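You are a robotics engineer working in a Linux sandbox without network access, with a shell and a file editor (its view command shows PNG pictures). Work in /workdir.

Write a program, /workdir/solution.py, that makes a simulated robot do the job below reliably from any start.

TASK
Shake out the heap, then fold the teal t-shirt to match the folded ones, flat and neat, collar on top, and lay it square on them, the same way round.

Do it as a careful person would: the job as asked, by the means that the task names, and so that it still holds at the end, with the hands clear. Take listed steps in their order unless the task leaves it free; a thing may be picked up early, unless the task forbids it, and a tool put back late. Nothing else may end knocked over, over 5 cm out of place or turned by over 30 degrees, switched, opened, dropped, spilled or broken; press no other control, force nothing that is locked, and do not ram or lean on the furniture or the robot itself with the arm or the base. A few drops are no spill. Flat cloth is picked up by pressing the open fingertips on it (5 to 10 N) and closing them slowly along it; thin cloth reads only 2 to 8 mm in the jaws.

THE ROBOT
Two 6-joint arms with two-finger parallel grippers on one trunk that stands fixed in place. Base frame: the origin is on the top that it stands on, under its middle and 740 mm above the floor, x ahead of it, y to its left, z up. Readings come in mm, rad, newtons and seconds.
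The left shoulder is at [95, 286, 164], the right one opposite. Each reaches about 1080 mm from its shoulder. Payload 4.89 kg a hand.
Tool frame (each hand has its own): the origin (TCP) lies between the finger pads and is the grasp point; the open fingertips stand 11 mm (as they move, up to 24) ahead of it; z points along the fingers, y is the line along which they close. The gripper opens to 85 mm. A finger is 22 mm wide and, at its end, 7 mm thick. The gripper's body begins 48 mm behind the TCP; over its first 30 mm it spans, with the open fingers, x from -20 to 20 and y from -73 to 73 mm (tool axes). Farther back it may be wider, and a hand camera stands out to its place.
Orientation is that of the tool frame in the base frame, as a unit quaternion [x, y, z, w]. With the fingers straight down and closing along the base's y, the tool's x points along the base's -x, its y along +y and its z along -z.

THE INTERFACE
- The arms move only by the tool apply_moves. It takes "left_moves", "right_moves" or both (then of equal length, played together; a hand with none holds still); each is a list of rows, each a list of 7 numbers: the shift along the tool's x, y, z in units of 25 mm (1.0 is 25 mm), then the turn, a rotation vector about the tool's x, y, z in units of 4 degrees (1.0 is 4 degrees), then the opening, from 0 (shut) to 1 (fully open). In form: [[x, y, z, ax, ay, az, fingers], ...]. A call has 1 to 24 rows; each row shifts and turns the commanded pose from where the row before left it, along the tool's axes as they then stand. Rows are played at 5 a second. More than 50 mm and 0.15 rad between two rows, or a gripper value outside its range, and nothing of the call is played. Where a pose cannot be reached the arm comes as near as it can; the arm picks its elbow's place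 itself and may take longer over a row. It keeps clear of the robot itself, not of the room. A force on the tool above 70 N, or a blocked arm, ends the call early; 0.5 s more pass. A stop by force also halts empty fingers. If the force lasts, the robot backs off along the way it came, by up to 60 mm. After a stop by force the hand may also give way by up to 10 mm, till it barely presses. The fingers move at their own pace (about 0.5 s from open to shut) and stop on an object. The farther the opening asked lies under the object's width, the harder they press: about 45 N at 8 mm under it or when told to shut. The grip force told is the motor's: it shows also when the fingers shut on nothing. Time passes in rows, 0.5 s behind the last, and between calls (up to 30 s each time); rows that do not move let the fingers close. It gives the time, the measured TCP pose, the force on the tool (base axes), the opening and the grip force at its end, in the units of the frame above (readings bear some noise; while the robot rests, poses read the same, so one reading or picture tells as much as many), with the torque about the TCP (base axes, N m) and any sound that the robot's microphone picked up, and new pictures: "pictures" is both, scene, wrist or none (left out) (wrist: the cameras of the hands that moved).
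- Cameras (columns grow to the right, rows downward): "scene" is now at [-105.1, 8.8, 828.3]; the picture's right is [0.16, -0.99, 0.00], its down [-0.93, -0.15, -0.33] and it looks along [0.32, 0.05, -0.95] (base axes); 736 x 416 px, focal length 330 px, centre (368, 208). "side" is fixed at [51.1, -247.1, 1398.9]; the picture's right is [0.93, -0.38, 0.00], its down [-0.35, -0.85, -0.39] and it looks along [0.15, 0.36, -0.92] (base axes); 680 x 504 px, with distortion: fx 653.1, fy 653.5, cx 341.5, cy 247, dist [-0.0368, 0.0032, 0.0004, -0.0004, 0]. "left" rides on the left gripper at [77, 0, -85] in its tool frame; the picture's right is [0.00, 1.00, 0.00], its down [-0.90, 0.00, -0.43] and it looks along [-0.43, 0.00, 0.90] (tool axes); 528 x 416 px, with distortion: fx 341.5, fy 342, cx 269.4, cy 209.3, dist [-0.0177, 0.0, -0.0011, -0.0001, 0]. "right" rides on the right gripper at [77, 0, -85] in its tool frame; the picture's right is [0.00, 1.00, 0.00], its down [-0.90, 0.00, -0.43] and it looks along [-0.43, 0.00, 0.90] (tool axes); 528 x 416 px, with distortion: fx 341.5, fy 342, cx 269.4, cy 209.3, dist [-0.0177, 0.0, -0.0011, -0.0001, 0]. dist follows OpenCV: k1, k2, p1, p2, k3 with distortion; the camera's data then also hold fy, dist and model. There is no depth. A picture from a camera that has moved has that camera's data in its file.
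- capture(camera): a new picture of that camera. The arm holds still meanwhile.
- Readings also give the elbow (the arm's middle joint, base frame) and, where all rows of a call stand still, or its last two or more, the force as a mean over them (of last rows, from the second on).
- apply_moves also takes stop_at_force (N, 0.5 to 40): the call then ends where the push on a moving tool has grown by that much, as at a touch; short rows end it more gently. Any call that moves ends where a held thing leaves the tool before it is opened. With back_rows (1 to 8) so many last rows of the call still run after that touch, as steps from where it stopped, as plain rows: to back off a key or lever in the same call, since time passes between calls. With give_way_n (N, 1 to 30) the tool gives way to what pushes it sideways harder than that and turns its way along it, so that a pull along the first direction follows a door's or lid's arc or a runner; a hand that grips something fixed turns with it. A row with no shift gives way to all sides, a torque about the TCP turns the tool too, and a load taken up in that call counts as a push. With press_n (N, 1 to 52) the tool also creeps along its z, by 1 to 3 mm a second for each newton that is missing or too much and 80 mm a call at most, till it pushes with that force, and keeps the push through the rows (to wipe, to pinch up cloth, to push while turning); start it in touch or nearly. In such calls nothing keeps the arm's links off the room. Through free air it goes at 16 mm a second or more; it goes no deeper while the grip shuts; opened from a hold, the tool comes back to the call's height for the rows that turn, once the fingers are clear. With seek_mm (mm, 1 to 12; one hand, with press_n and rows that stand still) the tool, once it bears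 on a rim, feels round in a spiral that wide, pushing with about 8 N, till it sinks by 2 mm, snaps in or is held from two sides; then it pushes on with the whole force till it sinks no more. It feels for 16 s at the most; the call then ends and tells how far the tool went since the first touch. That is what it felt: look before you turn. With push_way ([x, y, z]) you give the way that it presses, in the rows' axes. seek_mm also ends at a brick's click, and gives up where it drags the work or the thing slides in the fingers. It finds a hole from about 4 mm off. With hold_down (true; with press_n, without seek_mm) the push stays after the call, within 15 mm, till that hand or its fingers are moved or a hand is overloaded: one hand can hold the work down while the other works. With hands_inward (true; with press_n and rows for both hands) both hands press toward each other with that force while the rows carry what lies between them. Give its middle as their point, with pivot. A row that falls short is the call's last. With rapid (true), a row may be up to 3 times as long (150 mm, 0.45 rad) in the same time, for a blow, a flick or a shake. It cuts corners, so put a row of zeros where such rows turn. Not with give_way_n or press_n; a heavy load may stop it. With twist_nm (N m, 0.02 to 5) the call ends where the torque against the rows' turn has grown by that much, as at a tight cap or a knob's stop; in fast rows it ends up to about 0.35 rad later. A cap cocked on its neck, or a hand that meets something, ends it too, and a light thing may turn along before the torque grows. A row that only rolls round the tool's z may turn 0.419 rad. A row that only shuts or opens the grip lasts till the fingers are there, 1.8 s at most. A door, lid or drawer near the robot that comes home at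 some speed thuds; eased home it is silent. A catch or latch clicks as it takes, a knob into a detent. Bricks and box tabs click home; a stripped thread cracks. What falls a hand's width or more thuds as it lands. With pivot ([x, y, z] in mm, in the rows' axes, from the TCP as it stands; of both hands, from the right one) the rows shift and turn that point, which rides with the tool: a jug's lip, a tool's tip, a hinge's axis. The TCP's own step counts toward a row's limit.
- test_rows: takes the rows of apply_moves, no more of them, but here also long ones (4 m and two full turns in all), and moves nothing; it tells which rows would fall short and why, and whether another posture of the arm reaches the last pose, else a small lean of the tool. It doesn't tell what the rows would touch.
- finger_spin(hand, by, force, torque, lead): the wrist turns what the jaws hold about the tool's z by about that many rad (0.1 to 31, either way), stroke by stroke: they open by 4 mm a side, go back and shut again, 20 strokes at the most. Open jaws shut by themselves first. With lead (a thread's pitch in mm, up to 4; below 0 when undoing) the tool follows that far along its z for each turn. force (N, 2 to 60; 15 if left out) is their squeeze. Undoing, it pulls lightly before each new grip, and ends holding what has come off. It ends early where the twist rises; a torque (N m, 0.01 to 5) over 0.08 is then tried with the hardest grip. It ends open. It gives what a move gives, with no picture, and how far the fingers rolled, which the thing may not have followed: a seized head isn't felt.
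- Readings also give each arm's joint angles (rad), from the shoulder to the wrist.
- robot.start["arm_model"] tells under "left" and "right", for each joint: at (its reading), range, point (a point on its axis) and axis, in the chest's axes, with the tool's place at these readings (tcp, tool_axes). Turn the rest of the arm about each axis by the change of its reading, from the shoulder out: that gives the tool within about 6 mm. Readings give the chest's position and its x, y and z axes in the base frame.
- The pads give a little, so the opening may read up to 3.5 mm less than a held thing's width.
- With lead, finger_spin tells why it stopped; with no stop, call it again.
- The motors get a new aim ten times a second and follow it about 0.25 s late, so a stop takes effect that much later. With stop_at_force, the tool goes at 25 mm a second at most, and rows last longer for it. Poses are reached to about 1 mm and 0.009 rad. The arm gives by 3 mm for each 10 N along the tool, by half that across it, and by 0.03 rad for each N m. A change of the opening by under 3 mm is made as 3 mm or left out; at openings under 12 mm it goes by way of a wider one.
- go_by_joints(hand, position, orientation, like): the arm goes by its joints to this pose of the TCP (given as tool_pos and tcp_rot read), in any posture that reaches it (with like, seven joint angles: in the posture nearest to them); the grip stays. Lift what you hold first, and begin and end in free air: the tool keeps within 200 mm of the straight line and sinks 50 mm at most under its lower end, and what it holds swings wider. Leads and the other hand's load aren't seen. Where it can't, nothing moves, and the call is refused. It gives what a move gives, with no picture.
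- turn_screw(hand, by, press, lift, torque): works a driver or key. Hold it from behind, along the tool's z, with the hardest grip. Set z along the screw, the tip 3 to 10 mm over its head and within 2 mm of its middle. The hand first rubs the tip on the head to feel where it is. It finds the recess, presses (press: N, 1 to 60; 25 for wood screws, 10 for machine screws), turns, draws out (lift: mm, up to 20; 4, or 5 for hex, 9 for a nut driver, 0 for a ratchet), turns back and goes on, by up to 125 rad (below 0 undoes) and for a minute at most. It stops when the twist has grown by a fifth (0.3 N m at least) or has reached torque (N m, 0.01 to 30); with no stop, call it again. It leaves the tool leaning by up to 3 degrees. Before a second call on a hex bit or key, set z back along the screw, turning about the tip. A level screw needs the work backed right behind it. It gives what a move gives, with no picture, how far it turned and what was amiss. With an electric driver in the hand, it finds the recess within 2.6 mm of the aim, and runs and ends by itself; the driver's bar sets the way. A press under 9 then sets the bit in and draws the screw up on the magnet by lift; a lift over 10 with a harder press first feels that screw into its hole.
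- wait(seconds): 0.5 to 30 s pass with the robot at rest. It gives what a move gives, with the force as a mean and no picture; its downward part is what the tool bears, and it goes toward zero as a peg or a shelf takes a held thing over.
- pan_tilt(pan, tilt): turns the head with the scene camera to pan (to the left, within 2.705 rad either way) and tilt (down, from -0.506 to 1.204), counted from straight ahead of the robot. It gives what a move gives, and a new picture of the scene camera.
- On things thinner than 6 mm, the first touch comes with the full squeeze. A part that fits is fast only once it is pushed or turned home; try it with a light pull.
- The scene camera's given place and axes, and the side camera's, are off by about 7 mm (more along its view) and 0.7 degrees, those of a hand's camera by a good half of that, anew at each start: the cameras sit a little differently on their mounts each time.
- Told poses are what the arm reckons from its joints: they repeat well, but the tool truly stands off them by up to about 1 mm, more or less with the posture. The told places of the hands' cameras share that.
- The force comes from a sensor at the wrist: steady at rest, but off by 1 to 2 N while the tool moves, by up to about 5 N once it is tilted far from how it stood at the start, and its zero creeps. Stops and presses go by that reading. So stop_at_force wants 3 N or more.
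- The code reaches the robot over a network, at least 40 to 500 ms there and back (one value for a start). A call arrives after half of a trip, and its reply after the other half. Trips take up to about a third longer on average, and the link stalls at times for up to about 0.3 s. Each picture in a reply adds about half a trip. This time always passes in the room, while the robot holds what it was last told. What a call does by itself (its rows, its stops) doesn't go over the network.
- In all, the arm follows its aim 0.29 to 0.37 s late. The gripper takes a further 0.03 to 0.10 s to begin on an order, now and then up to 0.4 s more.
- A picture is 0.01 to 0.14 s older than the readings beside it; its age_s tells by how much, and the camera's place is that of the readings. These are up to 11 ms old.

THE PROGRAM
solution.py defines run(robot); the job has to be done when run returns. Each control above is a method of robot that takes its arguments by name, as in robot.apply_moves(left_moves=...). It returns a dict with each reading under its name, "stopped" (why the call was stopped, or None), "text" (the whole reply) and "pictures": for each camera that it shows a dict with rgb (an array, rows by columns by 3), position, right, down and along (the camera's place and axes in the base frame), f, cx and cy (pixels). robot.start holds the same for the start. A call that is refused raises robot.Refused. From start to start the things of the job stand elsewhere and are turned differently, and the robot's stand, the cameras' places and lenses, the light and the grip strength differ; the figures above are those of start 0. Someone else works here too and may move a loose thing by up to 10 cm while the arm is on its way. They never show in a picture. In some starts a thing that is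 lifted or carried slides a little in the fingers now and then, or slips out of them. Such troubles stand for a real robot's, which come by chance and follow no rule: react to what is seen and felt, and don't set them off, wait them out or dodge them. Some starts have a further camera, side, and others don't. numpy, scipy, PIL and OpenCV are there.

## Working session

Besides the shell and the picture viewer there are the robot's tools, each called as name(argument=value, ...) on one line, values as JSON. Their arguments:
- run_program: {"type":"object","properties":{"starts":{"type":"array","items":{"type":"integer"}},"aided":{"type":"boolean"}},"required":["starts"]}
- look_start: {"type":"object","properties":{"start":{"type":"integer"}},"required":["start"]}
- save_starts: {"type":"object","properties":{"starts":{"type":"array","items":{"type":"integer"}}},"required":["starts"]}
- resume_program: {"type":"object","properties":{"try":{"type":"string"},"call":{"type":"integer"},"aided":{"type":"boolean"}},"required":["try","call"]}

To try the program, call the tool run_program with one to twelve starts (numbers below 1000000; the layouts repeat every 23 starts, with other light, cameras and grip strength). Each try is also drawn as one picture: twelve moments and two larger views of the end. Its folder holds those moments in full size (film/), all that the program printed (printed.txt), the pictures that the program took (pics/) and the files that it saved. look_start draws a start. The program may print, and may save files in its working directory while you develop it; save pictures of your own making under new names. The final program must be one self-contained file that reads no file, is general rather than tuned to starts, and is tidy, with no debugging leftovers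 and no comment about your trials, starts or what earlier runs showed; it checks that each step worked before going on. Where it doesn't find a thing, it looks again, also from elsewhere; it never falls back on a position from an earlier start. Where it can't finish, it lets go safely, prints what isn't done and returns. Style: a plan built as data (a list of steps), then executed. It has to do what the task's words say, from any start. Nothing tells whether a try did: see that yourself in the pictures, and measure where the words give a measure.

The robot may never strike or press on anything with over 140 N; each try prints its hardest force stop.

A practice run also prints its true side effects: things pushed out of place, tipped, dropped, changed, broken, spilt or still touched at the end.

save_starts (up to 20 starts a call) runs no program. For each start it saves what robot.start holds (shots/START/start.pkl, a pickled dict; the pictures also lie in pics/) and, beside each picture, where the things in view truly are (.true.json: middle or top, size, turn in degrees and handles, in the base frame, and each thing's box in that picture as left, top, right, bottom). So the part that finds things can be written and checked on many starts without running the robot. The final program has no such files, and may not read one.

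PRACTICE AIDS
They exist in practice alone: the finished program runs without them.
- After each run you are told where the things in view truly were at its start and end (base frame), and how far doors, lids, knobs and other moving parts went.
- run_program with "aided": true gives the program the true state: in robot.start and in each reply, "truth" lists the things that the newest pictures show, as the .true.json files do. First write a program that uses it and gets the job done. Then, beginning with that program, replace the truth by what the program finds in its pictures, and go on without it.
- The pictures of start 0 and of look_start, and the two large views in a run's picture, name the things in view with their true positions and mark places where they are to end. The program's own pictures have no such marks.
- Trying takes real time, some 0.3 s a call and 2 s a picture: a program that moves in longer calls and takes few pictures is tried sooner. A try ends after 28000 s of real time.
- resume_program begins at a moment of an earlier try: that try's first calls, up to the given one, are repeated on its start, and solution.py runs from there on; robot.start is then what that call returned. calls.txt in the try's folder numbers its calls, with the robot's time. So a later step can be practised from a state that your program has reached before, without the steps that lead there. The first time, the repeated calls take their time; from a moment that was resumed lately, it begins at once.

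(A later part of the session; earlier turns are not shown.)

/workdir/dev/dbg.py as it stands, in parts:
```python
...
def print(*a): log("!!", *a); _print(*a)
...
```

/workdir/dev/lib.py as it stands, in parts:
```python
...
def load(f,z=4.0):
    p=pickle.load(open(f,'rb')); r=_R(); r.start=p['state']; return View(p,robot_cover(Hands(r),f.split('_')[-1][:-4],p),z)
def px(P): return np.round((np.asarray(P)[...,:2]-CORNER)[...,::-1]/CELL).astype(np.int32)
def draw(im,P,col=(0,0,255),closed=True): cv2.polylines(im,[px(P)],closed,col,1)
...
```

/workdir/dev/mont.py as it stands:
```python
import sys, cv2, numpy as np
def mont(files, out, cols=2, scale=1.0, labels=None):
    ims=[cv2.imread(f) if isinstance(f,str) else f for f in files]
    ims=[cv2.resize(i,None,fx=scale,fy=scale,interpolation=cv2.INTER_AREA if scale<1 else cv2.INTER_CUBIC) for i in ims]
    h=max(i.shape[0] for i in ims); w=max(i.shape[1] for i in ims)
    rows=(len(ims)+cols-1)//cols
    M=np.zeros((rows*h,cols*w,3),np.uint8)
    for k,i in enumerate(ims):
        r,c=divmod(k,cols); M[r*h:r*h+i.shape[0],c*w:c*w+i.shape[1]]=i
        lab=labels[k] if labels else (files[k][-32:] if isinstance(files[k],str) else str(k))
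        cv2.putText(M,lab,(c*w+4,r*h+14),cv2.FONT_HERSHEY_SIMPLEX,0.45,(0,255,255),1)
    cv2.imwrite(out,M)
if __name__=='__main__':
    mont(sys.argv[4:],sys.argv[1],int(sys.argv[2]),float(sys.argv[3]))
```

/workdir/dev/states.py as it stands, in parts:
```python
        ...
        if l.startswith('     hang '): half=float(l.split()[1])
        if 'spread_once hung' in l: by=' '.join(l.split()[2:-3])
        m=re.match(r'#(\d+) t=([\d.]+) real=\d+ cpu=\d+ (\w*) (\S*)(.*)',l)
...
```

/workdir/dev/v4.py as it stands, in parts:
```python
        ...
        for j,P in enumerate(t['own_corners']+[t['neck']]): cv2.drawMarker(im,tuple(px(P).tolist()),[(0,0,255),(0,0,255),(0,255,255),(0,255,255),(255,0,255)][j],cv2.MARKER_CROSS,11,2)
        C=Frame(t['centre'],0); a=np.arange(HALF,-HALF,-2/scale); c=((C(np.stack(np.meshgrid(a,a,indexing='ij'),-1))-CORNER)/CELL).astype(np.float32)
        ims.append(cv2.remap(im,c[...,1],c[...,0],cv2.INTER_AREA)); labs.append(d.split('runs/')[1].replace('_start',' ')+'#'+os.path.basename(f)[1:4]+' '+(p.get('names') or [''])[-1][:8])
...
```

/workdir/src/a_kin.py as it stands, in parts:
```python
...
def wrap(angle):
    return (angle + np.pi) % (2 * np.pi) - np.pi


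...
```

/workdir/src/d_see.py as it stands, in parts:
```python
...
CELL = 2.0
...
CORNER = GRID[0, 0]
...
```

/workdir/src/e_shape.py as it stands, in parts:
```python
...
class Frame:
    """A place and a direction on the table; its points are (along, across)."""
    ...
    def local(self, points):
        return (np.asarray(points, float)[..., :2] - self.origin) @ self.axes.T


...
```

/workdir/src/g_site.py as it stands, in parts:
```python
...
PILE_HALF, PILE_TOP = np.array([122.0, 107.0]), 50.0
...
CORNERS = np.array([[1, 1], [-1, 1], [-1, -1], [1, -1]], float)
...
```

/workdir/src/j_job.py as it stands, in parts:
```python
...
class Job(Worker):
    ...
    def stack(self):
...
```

```bash
cd /workdir; for d in runs/026_*; do echo "== $d"; awk '/^#/{t=$2} /spread_once hung|^!!|flatness|neatness \[|fit_box/{print t, $0}' $d/log.txt | sed -e 's/  */ /g' -e 's/spread_once hung //' -e 's/check that it lies flat: the shirt does not lie flat and face down/NOTFLAT/' | cut -c1-110 | grep -v NOTFLAT | awk '{ if ($2 ~ /^(ends|corners|sleeves|shoulders|hem)$/) printf "%s:%s ", $2, $3; else printf "\n  %s", $0 }' ; echo; done; cat dev/v2.py
```

```text
== runs/026_start161
ends:255 corners:280 shoulders:209 hem:166 
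  t=277.8 flatness [4.493, 2.003, 2.447, 0.037, 247.713]
  t=325.9 fit_box [247. 72.] -52 size [467. 220.] out 13 in -11
  t=353.2 fit_box [329. -42.] -52 size [231. 222.] out 8 in -8
  t=380.9 fit_box [553. 331.] 292 size [236. 226.] out 10 in -13
  t=380.9 neatness [-96.79, 19.84, -0.05, 17.56, 10.04]
== runs/026_start162
ends:267 sleeves:231 hem:168 shoulders:235 hem:167 
  t=292.5 flatness [3.164, 6.131, 8.855, 0.03, 216.317]
  t=338.9 !! fold the right side in: the arms have no room to take the cloth there
  t=338.9 !! fold the right side in: the arms have no room to take the cloth there
  t=338.9 !! fold the right side in: the arms have no room to take the cloth thereends:249 hem:170 shoulders:248 hem:179 
  t=567.7 flatness [5.735, 2.662, 6.667, 0.012, 196.392]
  t=611.5 fit_box [ 245. -168.] -37 size [467. 212.] out 13 in -15
  t=638.2 fit_box [ 377. -271.] -31 size [234. 219.] out 12 in -18
  t=666.0 fit_box [335. 263.] 10 size [241. 214.] out 9 in -17
  t=666.0 neatness [-78.21, -3.04, 0.03, 14.46, 8.71]
  t=666.0 !! check it on the pile: the shirt does not lie neatly on the pileends:242 sleeves:222 hem:158 
  t=867.3 flatness [4.341, 3.806, 22.814, 0.018, 194.998]hem:177 
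  t=908.9 !! Not done: lay it face down; check that it lies flat; fold the right side in; fold the left side in;
== runs/026_start165
ends:240 hem:174 shoulders:245 hem:175 
  t=227.6 flatness [5.202, 2.972, 8.424, 0.001, 214.793]
  t=270.8 fit_box [319. -98.] -14 size [469. 224.] out 10 in -15
  t=295.6 fit_box [ 451. -125.] -14 size [224. 225.] out 10 in -7
  t=318.8 fit_box [293. 290.] 356 size [241. 227.] out 10 in -16
  t=318.8 neatness [-101.38, 5.03, -0.06, 11.68, 10.07]
== runs/026_start166
ends:263 sleeves:196 sleeves:221 corners:275 sleeves:239 hem:169 
  t=330.7 flatness [4.524, 2.532, 6.787, 0.005, 222.534]
  t=377.8 fit_box [ 288. -150.] -15 size [460. 208.] out 11 in -12
  t=408.7 fit_box [ 434. -180.] -17 size [230. 212.] out 6 in -12
  t=436.5 fit_box [215. 223.] 355 size [240. 216.] out 15 in -20
  t=436.5 neatness [-81.39, -0.07, -0.0, 20.2, 15.09]
  t=436.5 !! check it on the pile: the shirt does not lie neatly on the pileends:237 sleeves:178 sleeves:202 sleeves:154 
  t=619.9 !! spread it out: the shirt is still tangledends:246 sleeves:172 
  t=709.6 !! spread it out: stopped in row 1 (left hand): the force on the tool passed its limit at 70 N (the re
  t=719.7 !! spread it out: stopped in row 1 (left hand): the force on the tool passed its limit at 70 N (the re
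  t=729.2 !! spread it out: stopped in row 1 (left hand): the force on the tool passed its limit at 70 N (the reends:264 corners:115 hem:143 shoulders:186 hem:162 
  t=927.1 !! Not done: lay it face down; check that it lies flat; fold the right side in; fold the left side in;
== runs/026_start167
ends:267 sleeves:226 hem:173 
  t=222.3 flatness [18.307, 20.302, 16.619, 0.094, 190.412]
  t=260.5 flatness [6.653, 6.027, 81.917, 0.073, 223.667]
  t=297.1 flatness [8.409, 11.745, 39.596, 0.083, 207.692]hem:164 
  t=365.7 flatness [58.208, 15.245, 22.891, 0.091, 151.327]hem:155 
  t=433.5 flatness [27.484, 17.138, 34.046, 0.065, 230.009]hem:143 shoulders:178 sleeves:241 hem:171 
  t=596.0 flatness [12.101, 11.406, 16.808, 0.063, 186.196]hem:172 
  t=664.0 flatness [19.941, 11.172, 40.3, 0.103, 188.438]
  t=698.4 flatness [8.659, 6.283, 51.562, 0.066, 203.733]hem:168 
  t=764.9 flatness [12.121, 11.099, 20.058, 0.083, 191.868]
  t=797.9 flatness [11.264, 14.551, 13.493, 0.067, 196.516]
  t=830.1 flatness [9.097, 9.524, 15.7, 0.058, 212.697]hem:163 
  t=901.0 flatness [18.321, 16.122, 43.41, 0.102, 191.572]
  t=904.0 !! Not done: spread it out; lay it face down; check that it lies flat; fold the right side in; fold th
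== runs/026_start168
ends:244 hem:168 shoulders:200 hem:176 
  t=312.7 flatness [5.26, 5.283, 41.655, 0.018, 196.918]
  t=345.8 flatness [4.478, 2.419, 35.768, 0.013, 198.159]ends:254 sleeves:208 hem:155 shoulders:245 hem:158 
  t=548.3 flatness [6.099, 2.859, 10.497, 0.015, 194.619]
  t=589.0 fit_box [301. 55.] -57 size [451. 218.] out 18 in -18
  t=614.8 fit_box [362. -60.] -53 size [212. 220.] out 21 in -24
  t=645.0 fit_box [632. 275.] 298 size [233. 229.] out 7 in -18
  t=645.0 neatness [-107.23, 18.9, 0.01, 23.42, 6.7]
  t=645.0 !! check it on the pile: the shirt does not lie neatly on the pileends:261 
  t=761.7 flatness [7.595, 5.055, 6.413, 0.003, 220.705]
  t=798.1 fit_box [252. 24.] -56 size [456. 212.] out 12 in -19
  t=825.5 fit_box [336. -76.] -53 size [211. 219.] out 16 in -9
  t=825.5 !! lay it on the pile: the shirt is not folded square
  t=841.5 !! shake out the heap: the cloth is not in the fingersends:220 
  t=931.5 !! spread it out: the time is up
  t=957.5 !! Not done: spread it out; lay it face down; check that it lies flat; fold the right side in; fold th
== runs/026_start171

  t=68.0 !! push the pile aside if room is short: the shirt lies where the board has to be pushedends:277 sleeves:257 hem:169 
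  t=309.6 flatness [4.065, 1.767, 15.141, 0.003, 233.632]
  t=346.1 fit_box [274. 40.] -55 size [467. 216.] out 10 in -21
  t=370.5 fit_box [351. -69.] -55 size [210. 217.] out 22 in -10
  t=370.5 !! lay it on the pile: the shirt is not folded square
  t=385.5 !! shake out the heap: the cloth is not in the fingers
  t=404.1 !! shake out the heap: the cloth is not in the fingersends:261 sleeves:241 hem:172 shoulders:209 hem:166 
  t=675.9 flatness [3.645, 3.628, 47.479, 0.066, 200.518]hem:182 
  t=753.3 flatness [6.988, 1.736, 10.778, 0.014, 211.012]
  t=782.4 fit_box [254. 51.] -54 size [467. 218.] out 11 in -16
  t=808.6 fit_box [342. -67.] -54 size [227. 220.] out 4 in -6
  t=831.8 fit_box [420. 426.] 339 size [245. 219.] out 10 in -16
  t=831.8 neatness [-95.89, -6.07, -0.03, 22.09, 9.51]
  t=831.8 !! check it on the pile: the shirt does not lie neatly on the pileends:232 
  t=920.1 !! spread it out: the time is up
  t=944.8 !! Not done: spread it out; lay it face down; check that it lies flat; fold the right side in; fold th
== runs/026_start174
ends:258 corners:208 corners:207 
  t=201.7 flatness [29.847, 22.891, 19.11, 0.146, 174.706]
  t=235.5 flatness [6.222, 3.044, 77.662, 0.071, 194.344]hem:164 shoulders:237 hem:176 
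  t=358.2 flatness [5.427, 3.146, 8.965, 0.014, 195.692]
  t=401.0 fit_box [ 239. -175.] -28 size [474. 226.] out 18 in -18
  t=425.5 fit_box [ 368. -241.] -34 size [230. 230.] out 16 in -11
  t=453.1 fit_box [361. 317.] 345 size [233. 224.] out 12 in -16
  t=453.1 neatness [-98.52, 5.19, -0.04, 10.37, 11.77]
== runs/026_start179
ends:253 corners:204 sleeves:221 
  t=159.1 !! spread it out: the shirt is still tangled
  t=170.8 !! shake it out from a tip: stopped in row 4 (right hand): the held thing left the tool; the commandedends:194 
  t=225.2 !! spread it out: the shirt is still tangledends:250 sleeves:151 shoulders:157 shoulders:177 sleeves:211 
  t=399.1 !! spread it out: the shirt is still tangledends:266 hem:172 shoulders:195 hem:152 shoulders:224 hem:168 shoulders:197 hem:161 shoulders:242 hem:168 
  t=717.1 !! spread it out: the shirt is still tangledends:251 corners:250 hem:177 
  t=862.6 flatness [3.789, 4.065, 14.901, 0.005, 225.022]
  t=905.3 !! Not done: fold it in half; lay it on the pile; check it on the pile; push the pile back
== runs/026_start180
ends:281 sleeves:241 hem:168 shoulders:207 hem:159 shoulders:214 hem:172 shoulders:189 sleeves:194 
  t=464.2 !! spread it out: the shirt is still tangledends:272 corners:232 hem:163 shoulders:199 hem:159 shoulders:252 hem:171 shoulders:227 hem:171 
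  t=826.1 flatness [4.726, 2.627, 0.0, 0.029, 180.446]
  t=868.8 fit_box [294. 3.] -46 size [418. 226.] out 28 in -17
  t=868.8 !! fold it in half: the shirt is not folded square
  t=949.5 !! Not done: spread it out; lay it face down; check that it lies flat; fold the right side in; fold th
== runs/026_start181
ends:280 hem:174 shoulders:170 hem:158 
  t=263.5 flatness [20.817, 17.413, 9.821, 0.096, 216.628]
  t=292.5 flatness [49.234, 42.431, 15.283, 0.062, 198.077]
  t=325.4 flatness [25.492, 24.206, 15.228, 0.06, 203.987]hem:170 
  t=389.6 flatness [6.334, 2.743, 13.358, 0.016, 226.319]
  t=438.6 fit_box [326. -27.] -4 size [470. 218.] out 9 in -19
  t=466.4 fit_box [468. -39.] -2 size [233. 219.] out 6 in -7
  t=492.2 fit_box [373. 374.] 22 size [231. 221.] out 8 in -10
  t=492.2 neatness [-97.01, 11.45, -0.04, 13.98, 8.12]
== runs/026_start183
ends:241 hem:178 
  t=186.6 flatness [4.281, 5.796, 11.499, 0.029, 222.047]
  t=186.6 !! fold the right side in: no free way for the arms
  t=239.4 !! fold the right side in: the cloth is not in the fingers
  t=294.6 fit_box [295. 227.] 212 size [454. 209.] out 25 in -21
  t=294.6 !! fold it in half: the shirt is not folded square
  t=318.0 !! shake out the heap: stopped in row 6 (left hand): the held thing left the tool; the commanded pose ends:254 corners:256 sleeves:254 hem:185 
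  t=563.6 flatness [10.539, 10.581, 11.065, 0.046, 222.762]
  t=620.5 fit_box [280. 249.] 208 size [454. 201.] out 17 in -35
  t=620.5 !! fold it in half: the shirt is not folded squareends:258 sleeves:260 hem:163 shoulders:253 hem:170 
  t=874.9 flatness [10.937, 7.347, 10.379, 0.049, 228.279]
  t=930.8 !! Not done: fold it in half; lay it on the pile; check it on the pile; push the pile back
# usage: v2.py cols scale filter rundirs... : wrist views laid flat, with frames, outline and neck
exec(open('/workdir/dev/lib.py').read())
import os,re
cols,scale,flt=int(sys.argv[1]),float(sys.argv[2]),sys.argv[3]; ims=[];labs=[]; HALF=int(os.environ.get('HALF',300)); ROW=os.environ.get('ROW')
def fr(t): return None if t is None else Frame(t[:2],t[2])
for pat in sys.argv[4:]:
  for d in sorted(glob.glob(pat if pat[0]=='/' else '/workdir/runs/'+pat),key=lambda d:(d.split('start')[0],int(d.split('start')[1]))):
    n0=len(ims)
    for f in sorted(glob.glob(d+'/p[0-9]*.pkl')):
        p=pickle.load(open(f,'rb')); name='<'.join(p['names'])
        if not re.search(flt,name): continue
        F={k:fr(v) for k,v in p['frames'].items()}; pile=fr(p['pile']); step=p['names'][-1]
        onpile='measure_pile' in name or 'check_stack' in name or 'neatness' in name
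        z=65. if 'check_stack' in name or 'neatness' in name else 45. if onpile else 14. if step=='stack' else 4.
        v=load(f,z); im=v.rgb[...,::-1].copy(); lab=''
        C=pile if onpile else F['lane'] if step in('shake_out','lay_flat','lift_heap','hang_by_tip','spread_out') else F['shirt']
        if C is None: C=Frame((330,0),0)
        if step in ('shake_out','lay_flat','spread_out'):
            m=blobs(solid(v)&~filled(pile(CORNERS*(PILE_HALF+20))))[0]; L=outline(m); pr=find_print(v,m); i,s=find_neck(L,pr and pr(HALF_EDGE[0])); lab=f'{"P" if pr else "-"}{s:.1f}'
            draw(im,L,(0,255,0)); cv2.circle(im,tuple(px(L[i]).tolist()),3,(0,0,255),-1)
            if pr: draw(im,pr([[234,52],[234,-52],[89,0]]),(255,255,255))
        elif onpile and pile: draw(im,pile(CORNERS*PILE_HALF),(0,255,255))
        elif step=='check_flat': draw(im,C(EDGE),(0,255,255))
        elif step in('fold_side','fold_half','stack','tidy'): draw(im,C(CORNERS*[234,107]),(0,255,255))
        T=p['state'].get('truth') or []
        for t in (T if isinstance(T,list) else T['things']):
            if t['name']=='teal t-shirt':
                for j,P in enumerate(t['own_corners']+[t['neck']]): cv2.drawMarker(im,tuple(px(P).tolist()),[(0,0,255),(0,0,255),(0,255,255),(0,255,255),(255,0,255)][j],cv2.MARKER_CROSS,7,1)
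                lab+=f" z{t['top_z']:.0f}"
        a=np.arange(HALF,-HALF,-2/scale); P=C(np.stack(np.meshgrid(a,a,indexing='ij'),-1)); c=((P-CORNER)/CELL).astype(np.float32)
        ims.append(cv2.remap(im,c[...,1],c[...,0],cv2.INTER_LINEAR)); labs.append(d.split('start')[1]+' #'+os.path.basename(f)[1:4].lstrip('0')+' '+step[:9]+' '+lab)
    if ROW:
        del ims[n0+cols:]; del labs[n0+cols:]
        while len(ims)<n0+cols: ims.append(np.zeros((9,9,3),np.uint8)); labs.append('')
mont(ims,'/workdir/dev/a.png',cols,1,labs)
```

```bash
cd /workdir; export OMP_NUM_THREADS=1; sed -i "s/if step in('fold_side','fold_half','stack','tidy')/if step in('fold_side','fold_half','stack','<lambda>')/" dev/v2.py; HALF=290 python3 dev/v2.py 7 0.9 'see<(fold|stack)|neatness' 026_start161 026_start162 026_start165 026_start166 026_start174 026_start181; python3 dev/states.py '026_*' 2>&1 | tail -1
```

```text
394
```

View /workdir/dev/a.png

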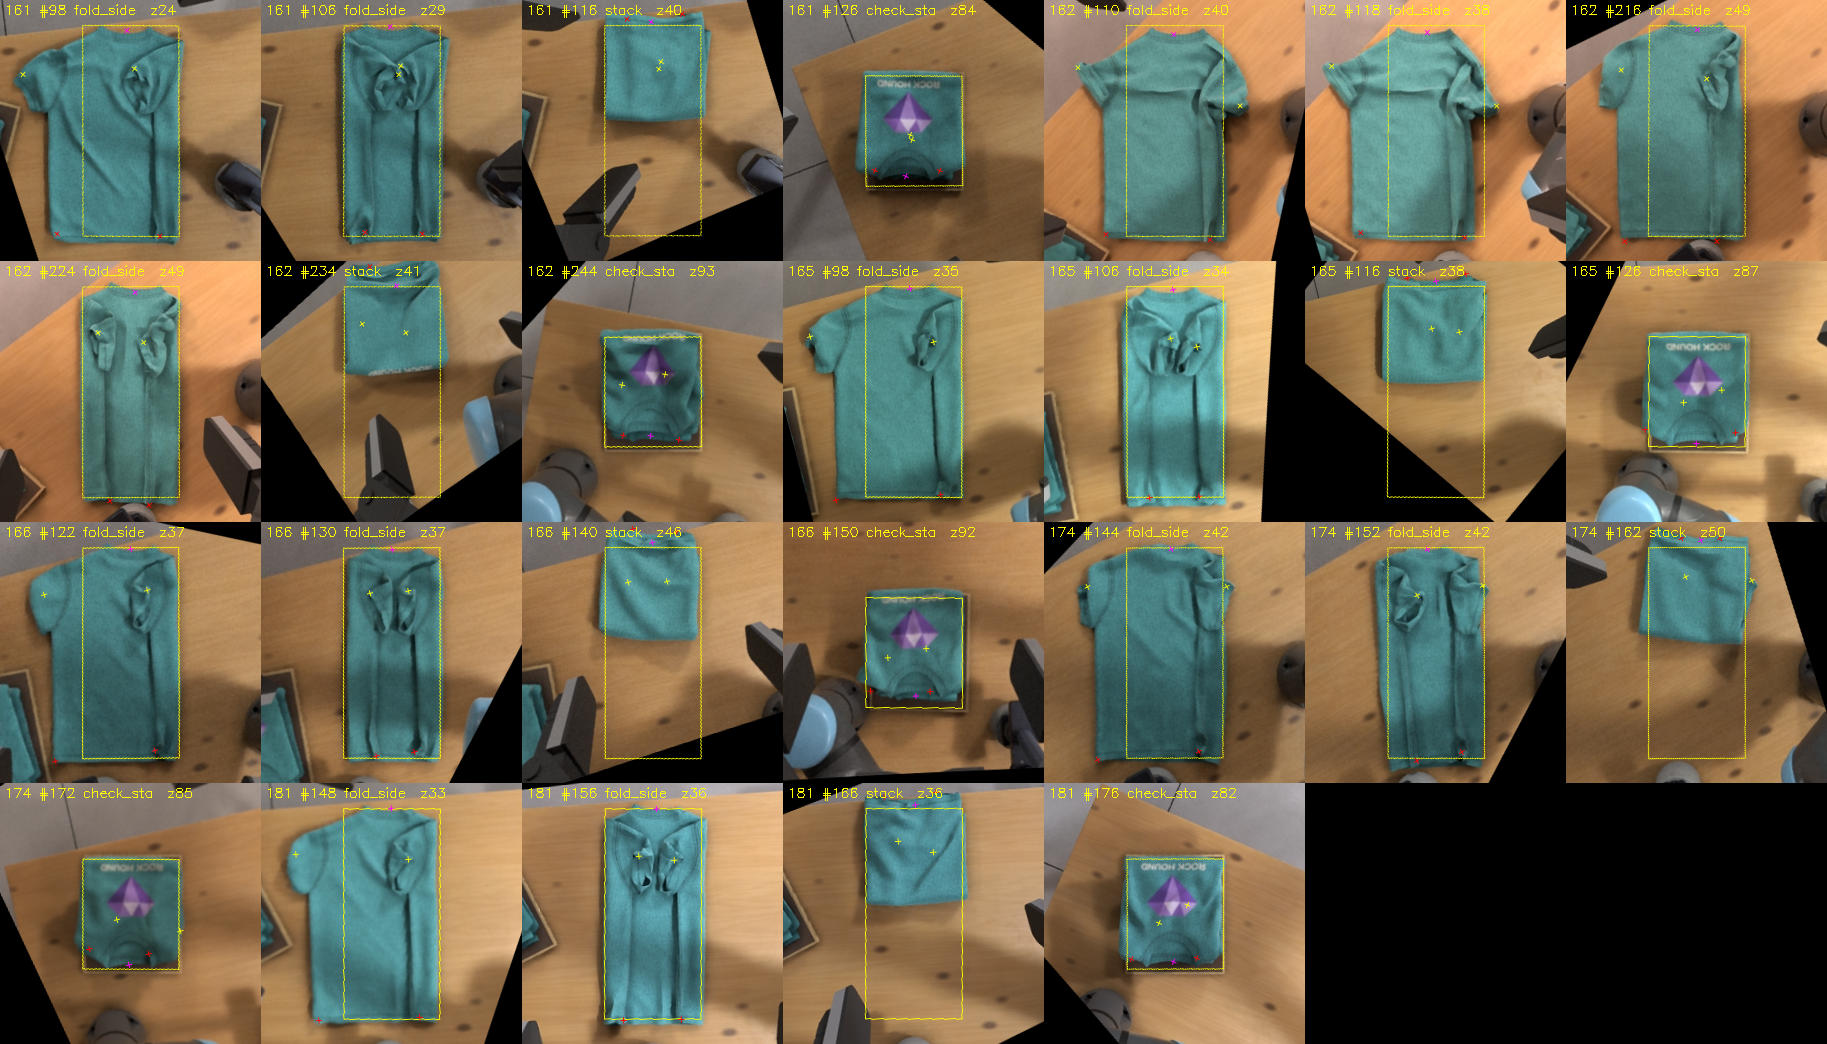

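```bash
cd /workdir; export OMP_NUM_THREADS=1; cat > /tmp/q64.py <<'E'
exec(open('/workdir/dev/lib.py').read())
import os
ims=[];labs=[]
for d in sorted(glob.glob('/workdir/runs/'+sys.argv[1])):
    fs=sorted(glob.glob(d+'/p[0-9]*.pkl')); P=[pickle.load(open(f,'rb')) for f in fs]
    for i,p in enumerate(P):
        if 'neatness' not in p['names']: continue
        k=max(j for j in range(i) if 'stack' in P[j]['names'] and 'see' in P[j]['names'])
        for j,z,key in ((k,18.,'shirt'),(i,65.,'pile')):
            q=P[j]; v=load(fs[j],z); im=v.rgb[...,::-1].copy(); T=q['state'].get('truth') or []; T=T if isinstance(T,list) else T['things']
            t=[t for t in T if t['name']=='teal t-shirt']; pl=[t for t in T if t['name'].startswith('folded')]
            if key=='pile': C=Frame(q['pile'][:2],q['pile'][2]); 
            else: C=Frame(q['frames']['shirt'][:2],q['frames']['shirt'][2]); C=Frame(C([117,0]),C.angle)
            draw(im,C(CORNERS*PILE_HALF),(0,255,255))
            if t:
                t=t[0]
                for n,Q in enumerate(t['own_corners']+[t['neck']]): cv2.drawMarker(im,tuple(px(Q).tolist()),[(0,0,255),(0,0,255),(0,255,255),(0,255,255),(255,0,255)][n],cv2.MARKER_CROSS,5,1)
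                if key=='pile':
                    if len(ims)<2: print(t,pl[0])
                    R=Frame(pl[0]['middle'][:2],np.radians(pl[0]['turn']-90)) if 'turn' in pl[0] else C
                    print(d[-3:],'seen pile vs true',R.local(C.origin).round(),round(np.degrees(wrap(C.angle-R.angle)),1),'middle',R.local(np.array(t['middle'])).round(),'neck',R.local(np.array(t['neck'])).round(),'hem',R.local(np.array(t['own_corners'][:2])).round().tolist(),[c[2] for c in t['own_corners'][:2]],t.get('size'),t['top_z'])
            a=np.arange(165,-165,-1.1); Q=C(np.stack(np.meshgrid(a,a,indexing='ij'),-1)); c=((Q-CORNER)/CELL).astype(np.float32)
            ims.append(cv2.remap(im,c[...,1],c[...,0],cv2.INTER_CUBIC)); labs.append(d[-3:]+' '+key)
mont(ims,'/workdir/dev/a.png',6,1,labs)
E
python3 /tmp/q64.py '026_*'
```

```text
Traceback (most recent call last):
  File "/tmp/q64.py", line 19, in <module>
    if len(ims)<2: print(t,pl[0])
                           ~~^^^
IndexError: list index out of range
```

View /workdir/dev/a.png

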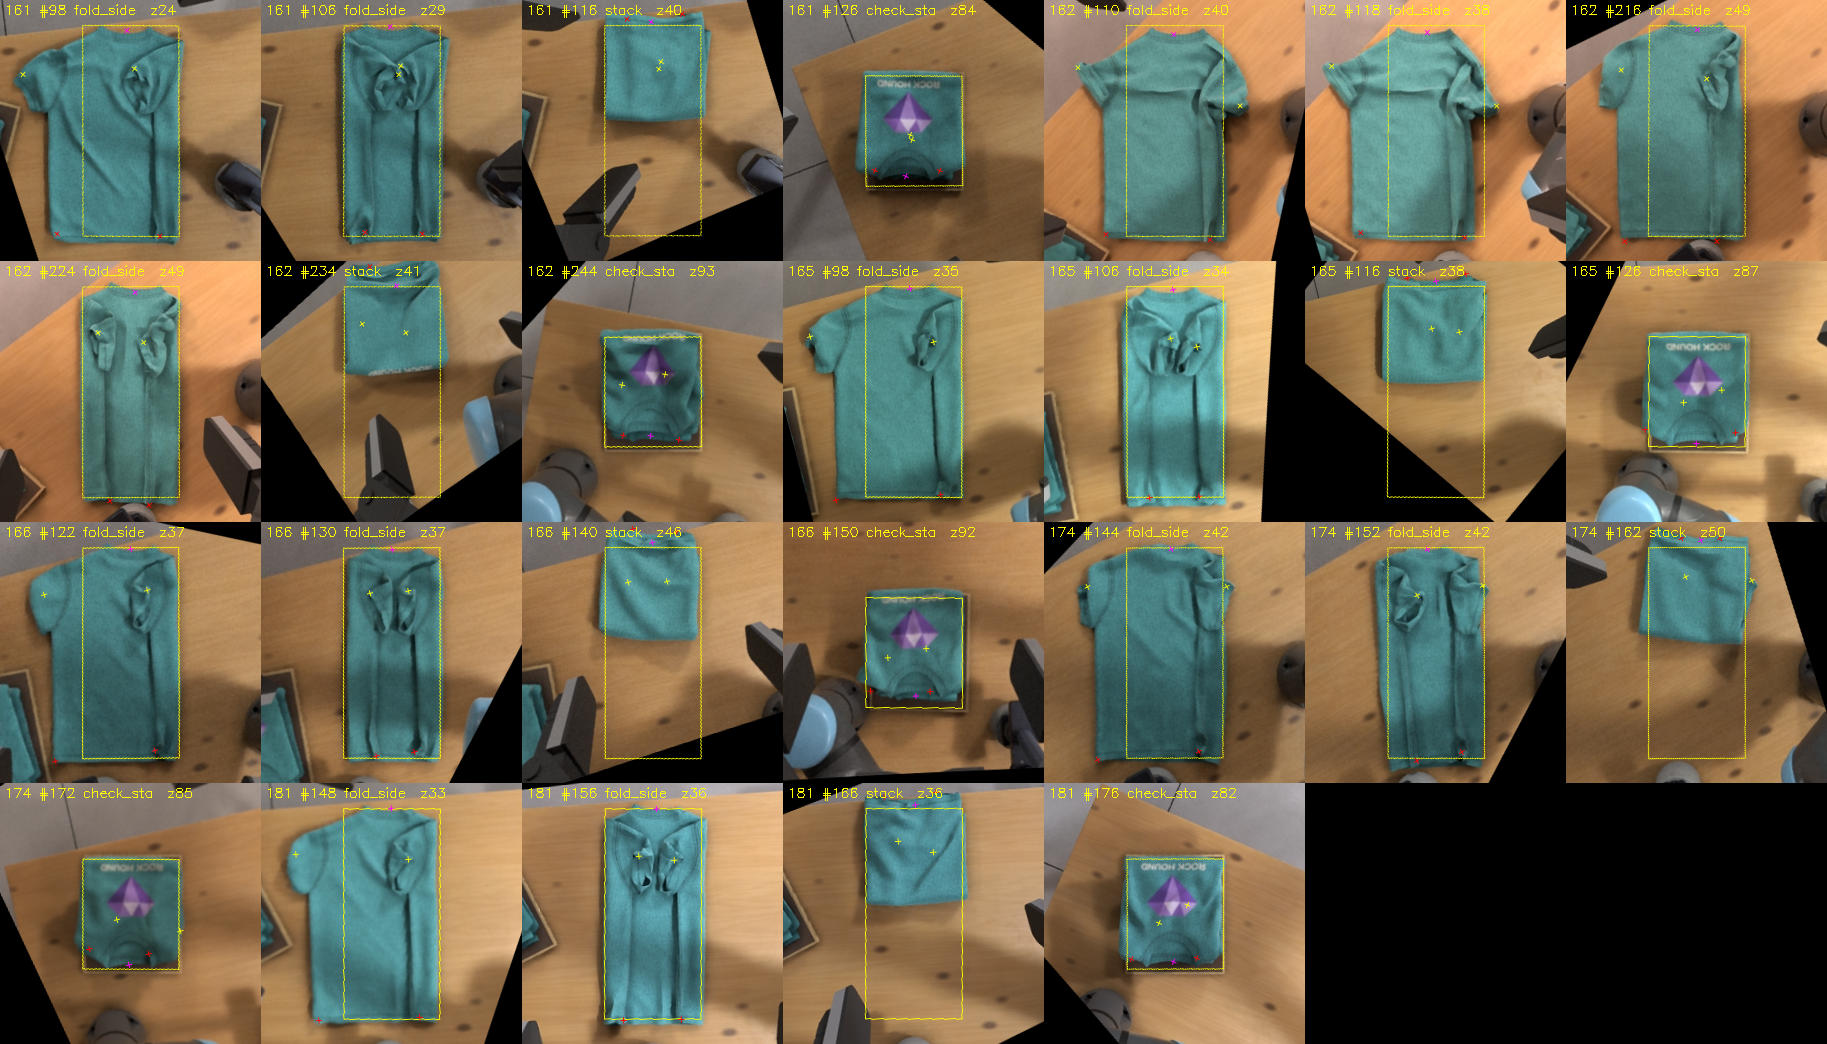

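```bash
cd /workdir; export OMP_NUM_THREADS=1; python3 - <<'E'
s=open('/tmp/q64.py').read()
s=s.replace("pl=[t for t in T if t['name'].startswith('folded')]","pl=[t for r in P[:j+1] for t in (lambda T:T if isinstance(T,list) else T['things'])(r['state'].get('truth') or []) if t['name'].startswith('folded') and t['middle'][2]>30][::-1]")
open('/tmp/q64.py','w').write(s)
E
python3 /tmp/q64.py '026_*'
```

```text
Traceback (most recent call last):
  File "/tmp/q64.py", line 11, in <module>
    t=[t for t in T if t['name']=='teal t-shirt']; pl=[t for r in P[:j+1] for t in (lambda T:T if isinstance(T,list) else T['things'])(r['state'].get('truth') or []) if t['name'].startswith('folded') and t['middle'][2]>30][::-1]
                                                                                                                                                                                                            ~^^^^^^^^^^
KeyError: 'middle'
```

```bash
cd /workdir; python3 - <<'E'
import pickle
for f in ('p126','p114','p112'):
    import glob
    for g in glob.glob(f'runs/026_start161/{f}*'): print(g,pickle.load(open(g,'rb'))['state']['truth'])
E
```

```text
runs/026_start161/p126_left.pkl [{'name': 'teal t-shirt', 'centre': [555.0, 330.0, 62.0], 'corners': [[691.0, 268.0, 64.0], [619.0, 477.0, 70.0], [402.0, 373.0, 64.0], [497.0, 190.0, 73.0]], 'top_z': 84.0, 'own_corners': [[452.0, 398.0, 67.0], [584.0, 457.0, 70.0], [543.0, 353.0, 62.0], [537.0, 361.0, 68.0]], 'lies_open': 0.3, 'neck': [515.0, 441.0, 53.0]}]
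runs/026_start161/p114_left.pkl [{'name': 'teal t-shirt', 'centre': [326.0, -33.0, 11.0], 'corners': [[489.0, -67.0, 12.0], [344.0, 118.0, 24.0], [179.0, -15.0, 21.0], [325.0, -201.0, 8.0]], 'top_z': 40.0, 'own_corners': [[357.0, -172.0, 2.0], [446.0, -89.0, 6.0], [322.0, -44.0, 14.0], [329.0, -60.0, 8.0]], 'lies_open': 0.3, 'neck': [399.0, -115.0, 2.0]}, {'name': 'folded teal t-shirt', 'centre': [539.0, 343.0, 40.0], 'size': [215.0, 244.0, 21.0], 'yaw': 25.0, 'tilt': 0, 'foot_top_z': [30.0, 50.0]}, {'name': 'folded teal t-shirt', 'centre': [531.0, 348.0, 19.0], 'size': [215.0, 244.0, 21.0], 'yaw': 22.0, 'tilt': 0, 'foot_top_z': [7.0, 31.0]}, {'name': 'shirt display board', 'centre': [534.0, 346.0, 5.0], 'size': [240.0, 290.0, 9.0], 'yaw': 24.0, 'tilt': 0, 'foot_top_z': [0.0, 9.0]}]
```

```bash
cd /workdir; export OMP_NUM_THREADS=1; python3 - <<'E'
s=open('/tmp/q64.py').read()
s=s.replace("['middle']","['centre']").replace("'turn' in pl[0]","1").replace("pl[0]['turn']","pl[0]['yaw']").replace("                    if len(ims)<2: print(t,pl[0])\n","").replace("t.get('size')","R.local(np.array(t['corners'])).round().astype(int).tolist()")
open('/tmp/q64.py','w').write(s)
E
python3 /tmp/q64.py '026_*'
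```

```text
161 seen pile vs true [ 3. -0.] -1.1 middle [19.  9.] neck [-99.  20.] hem [[-87.0, -56.0], [-84.0, 89.0]] [67.0, 70.0] [[132, 106], [-88, 129], [-85, -111], [121, -103]] 84.0
162 seen pile vs true [ 9. -1.] -1.9 middle [36. -0.] neck [-89.   8.] hem [[-100.0, -56.0], [-86.0, 68.0]] [59.0, 63.0] [[121, -105], [136, 107], [-67, 113], [-94, -99]] 93.0
165 seen pile vs true [3. 4.] -0.6 middle [18.  7.] neck [-111.    8.] hem [[-87.0, -80.0], [-79.0, 120.0]] [57.0, 27.0] [[127, 112], [-84, 125], [-88, -101], [119, -107]] 87.0
166 seen pile vs true [2. 9.] 0.1 middle [28. 14.] neck [-94.   5.] hem [[-84.0, -26.0], [-83.0, 106.0]] [59.0, 51.0] [[129, 111], [-69, 134], [-83, -84], [125, -96]] 92.0
168 seen pile vs true [ 5. -1.] -0.5 middle [17.  7.] neck [-111.   -2.] hem [[-65.0, -84.0], [-75.0, 80.0]] [60.0, 59.0] [[123, 116], [-89, 108], [-92, -99], [124, -106]] 92.0
171 seen pile vs true [6. 7.] -1.0 middle [24.  0.] neck [-105.   -4.] hem [[-79.0, -45.0], [-60.0, 70.0]] [56.0, 56.0] [[123, -108], [135, 101], [-91, 109], [-89, -89]] 92.0
174 seen pile vs true [-5. -1.] -1.8 middle [9. 1.] neck [-118.    7.] hem [[-96.0, -38.0], [-80.0, 93.0]] [54.0, 65.0] [[119, 105], [-86, 122], [-105, -98], [110, -109]] 85.0
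181 seen pile vs true [-2.  3.] -1.4 middle [15.  6.] neck [-108.   10.] hem [[-103.0, -43.0], [-101.0, 102.0]] [58.0, 71.0] [[112, -110], [122, 108], [-102, 120], [-98, -98]] 82.0
```

View /workdir/dev/a.png

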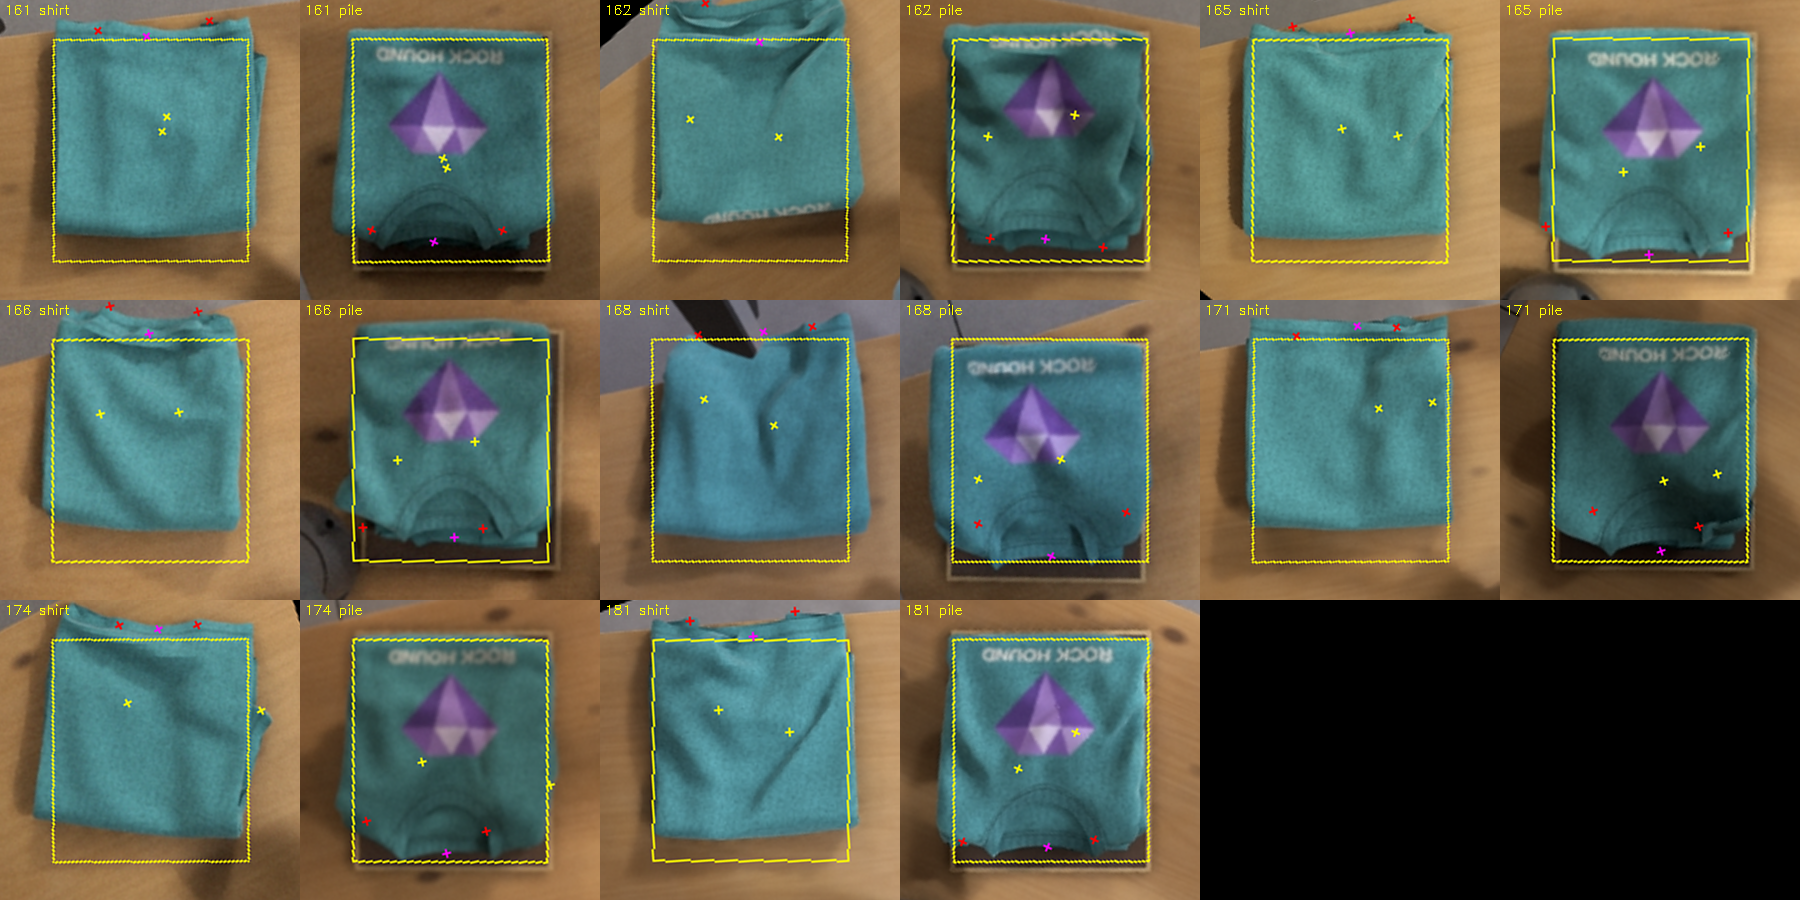

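```bash
cd /workdir; export OMP_NUM_THREADS=1; HALF=300 python3 dev/v2.py 8 0.75 'see<check_flat' '026_start*'
```

```text
(no output)
```

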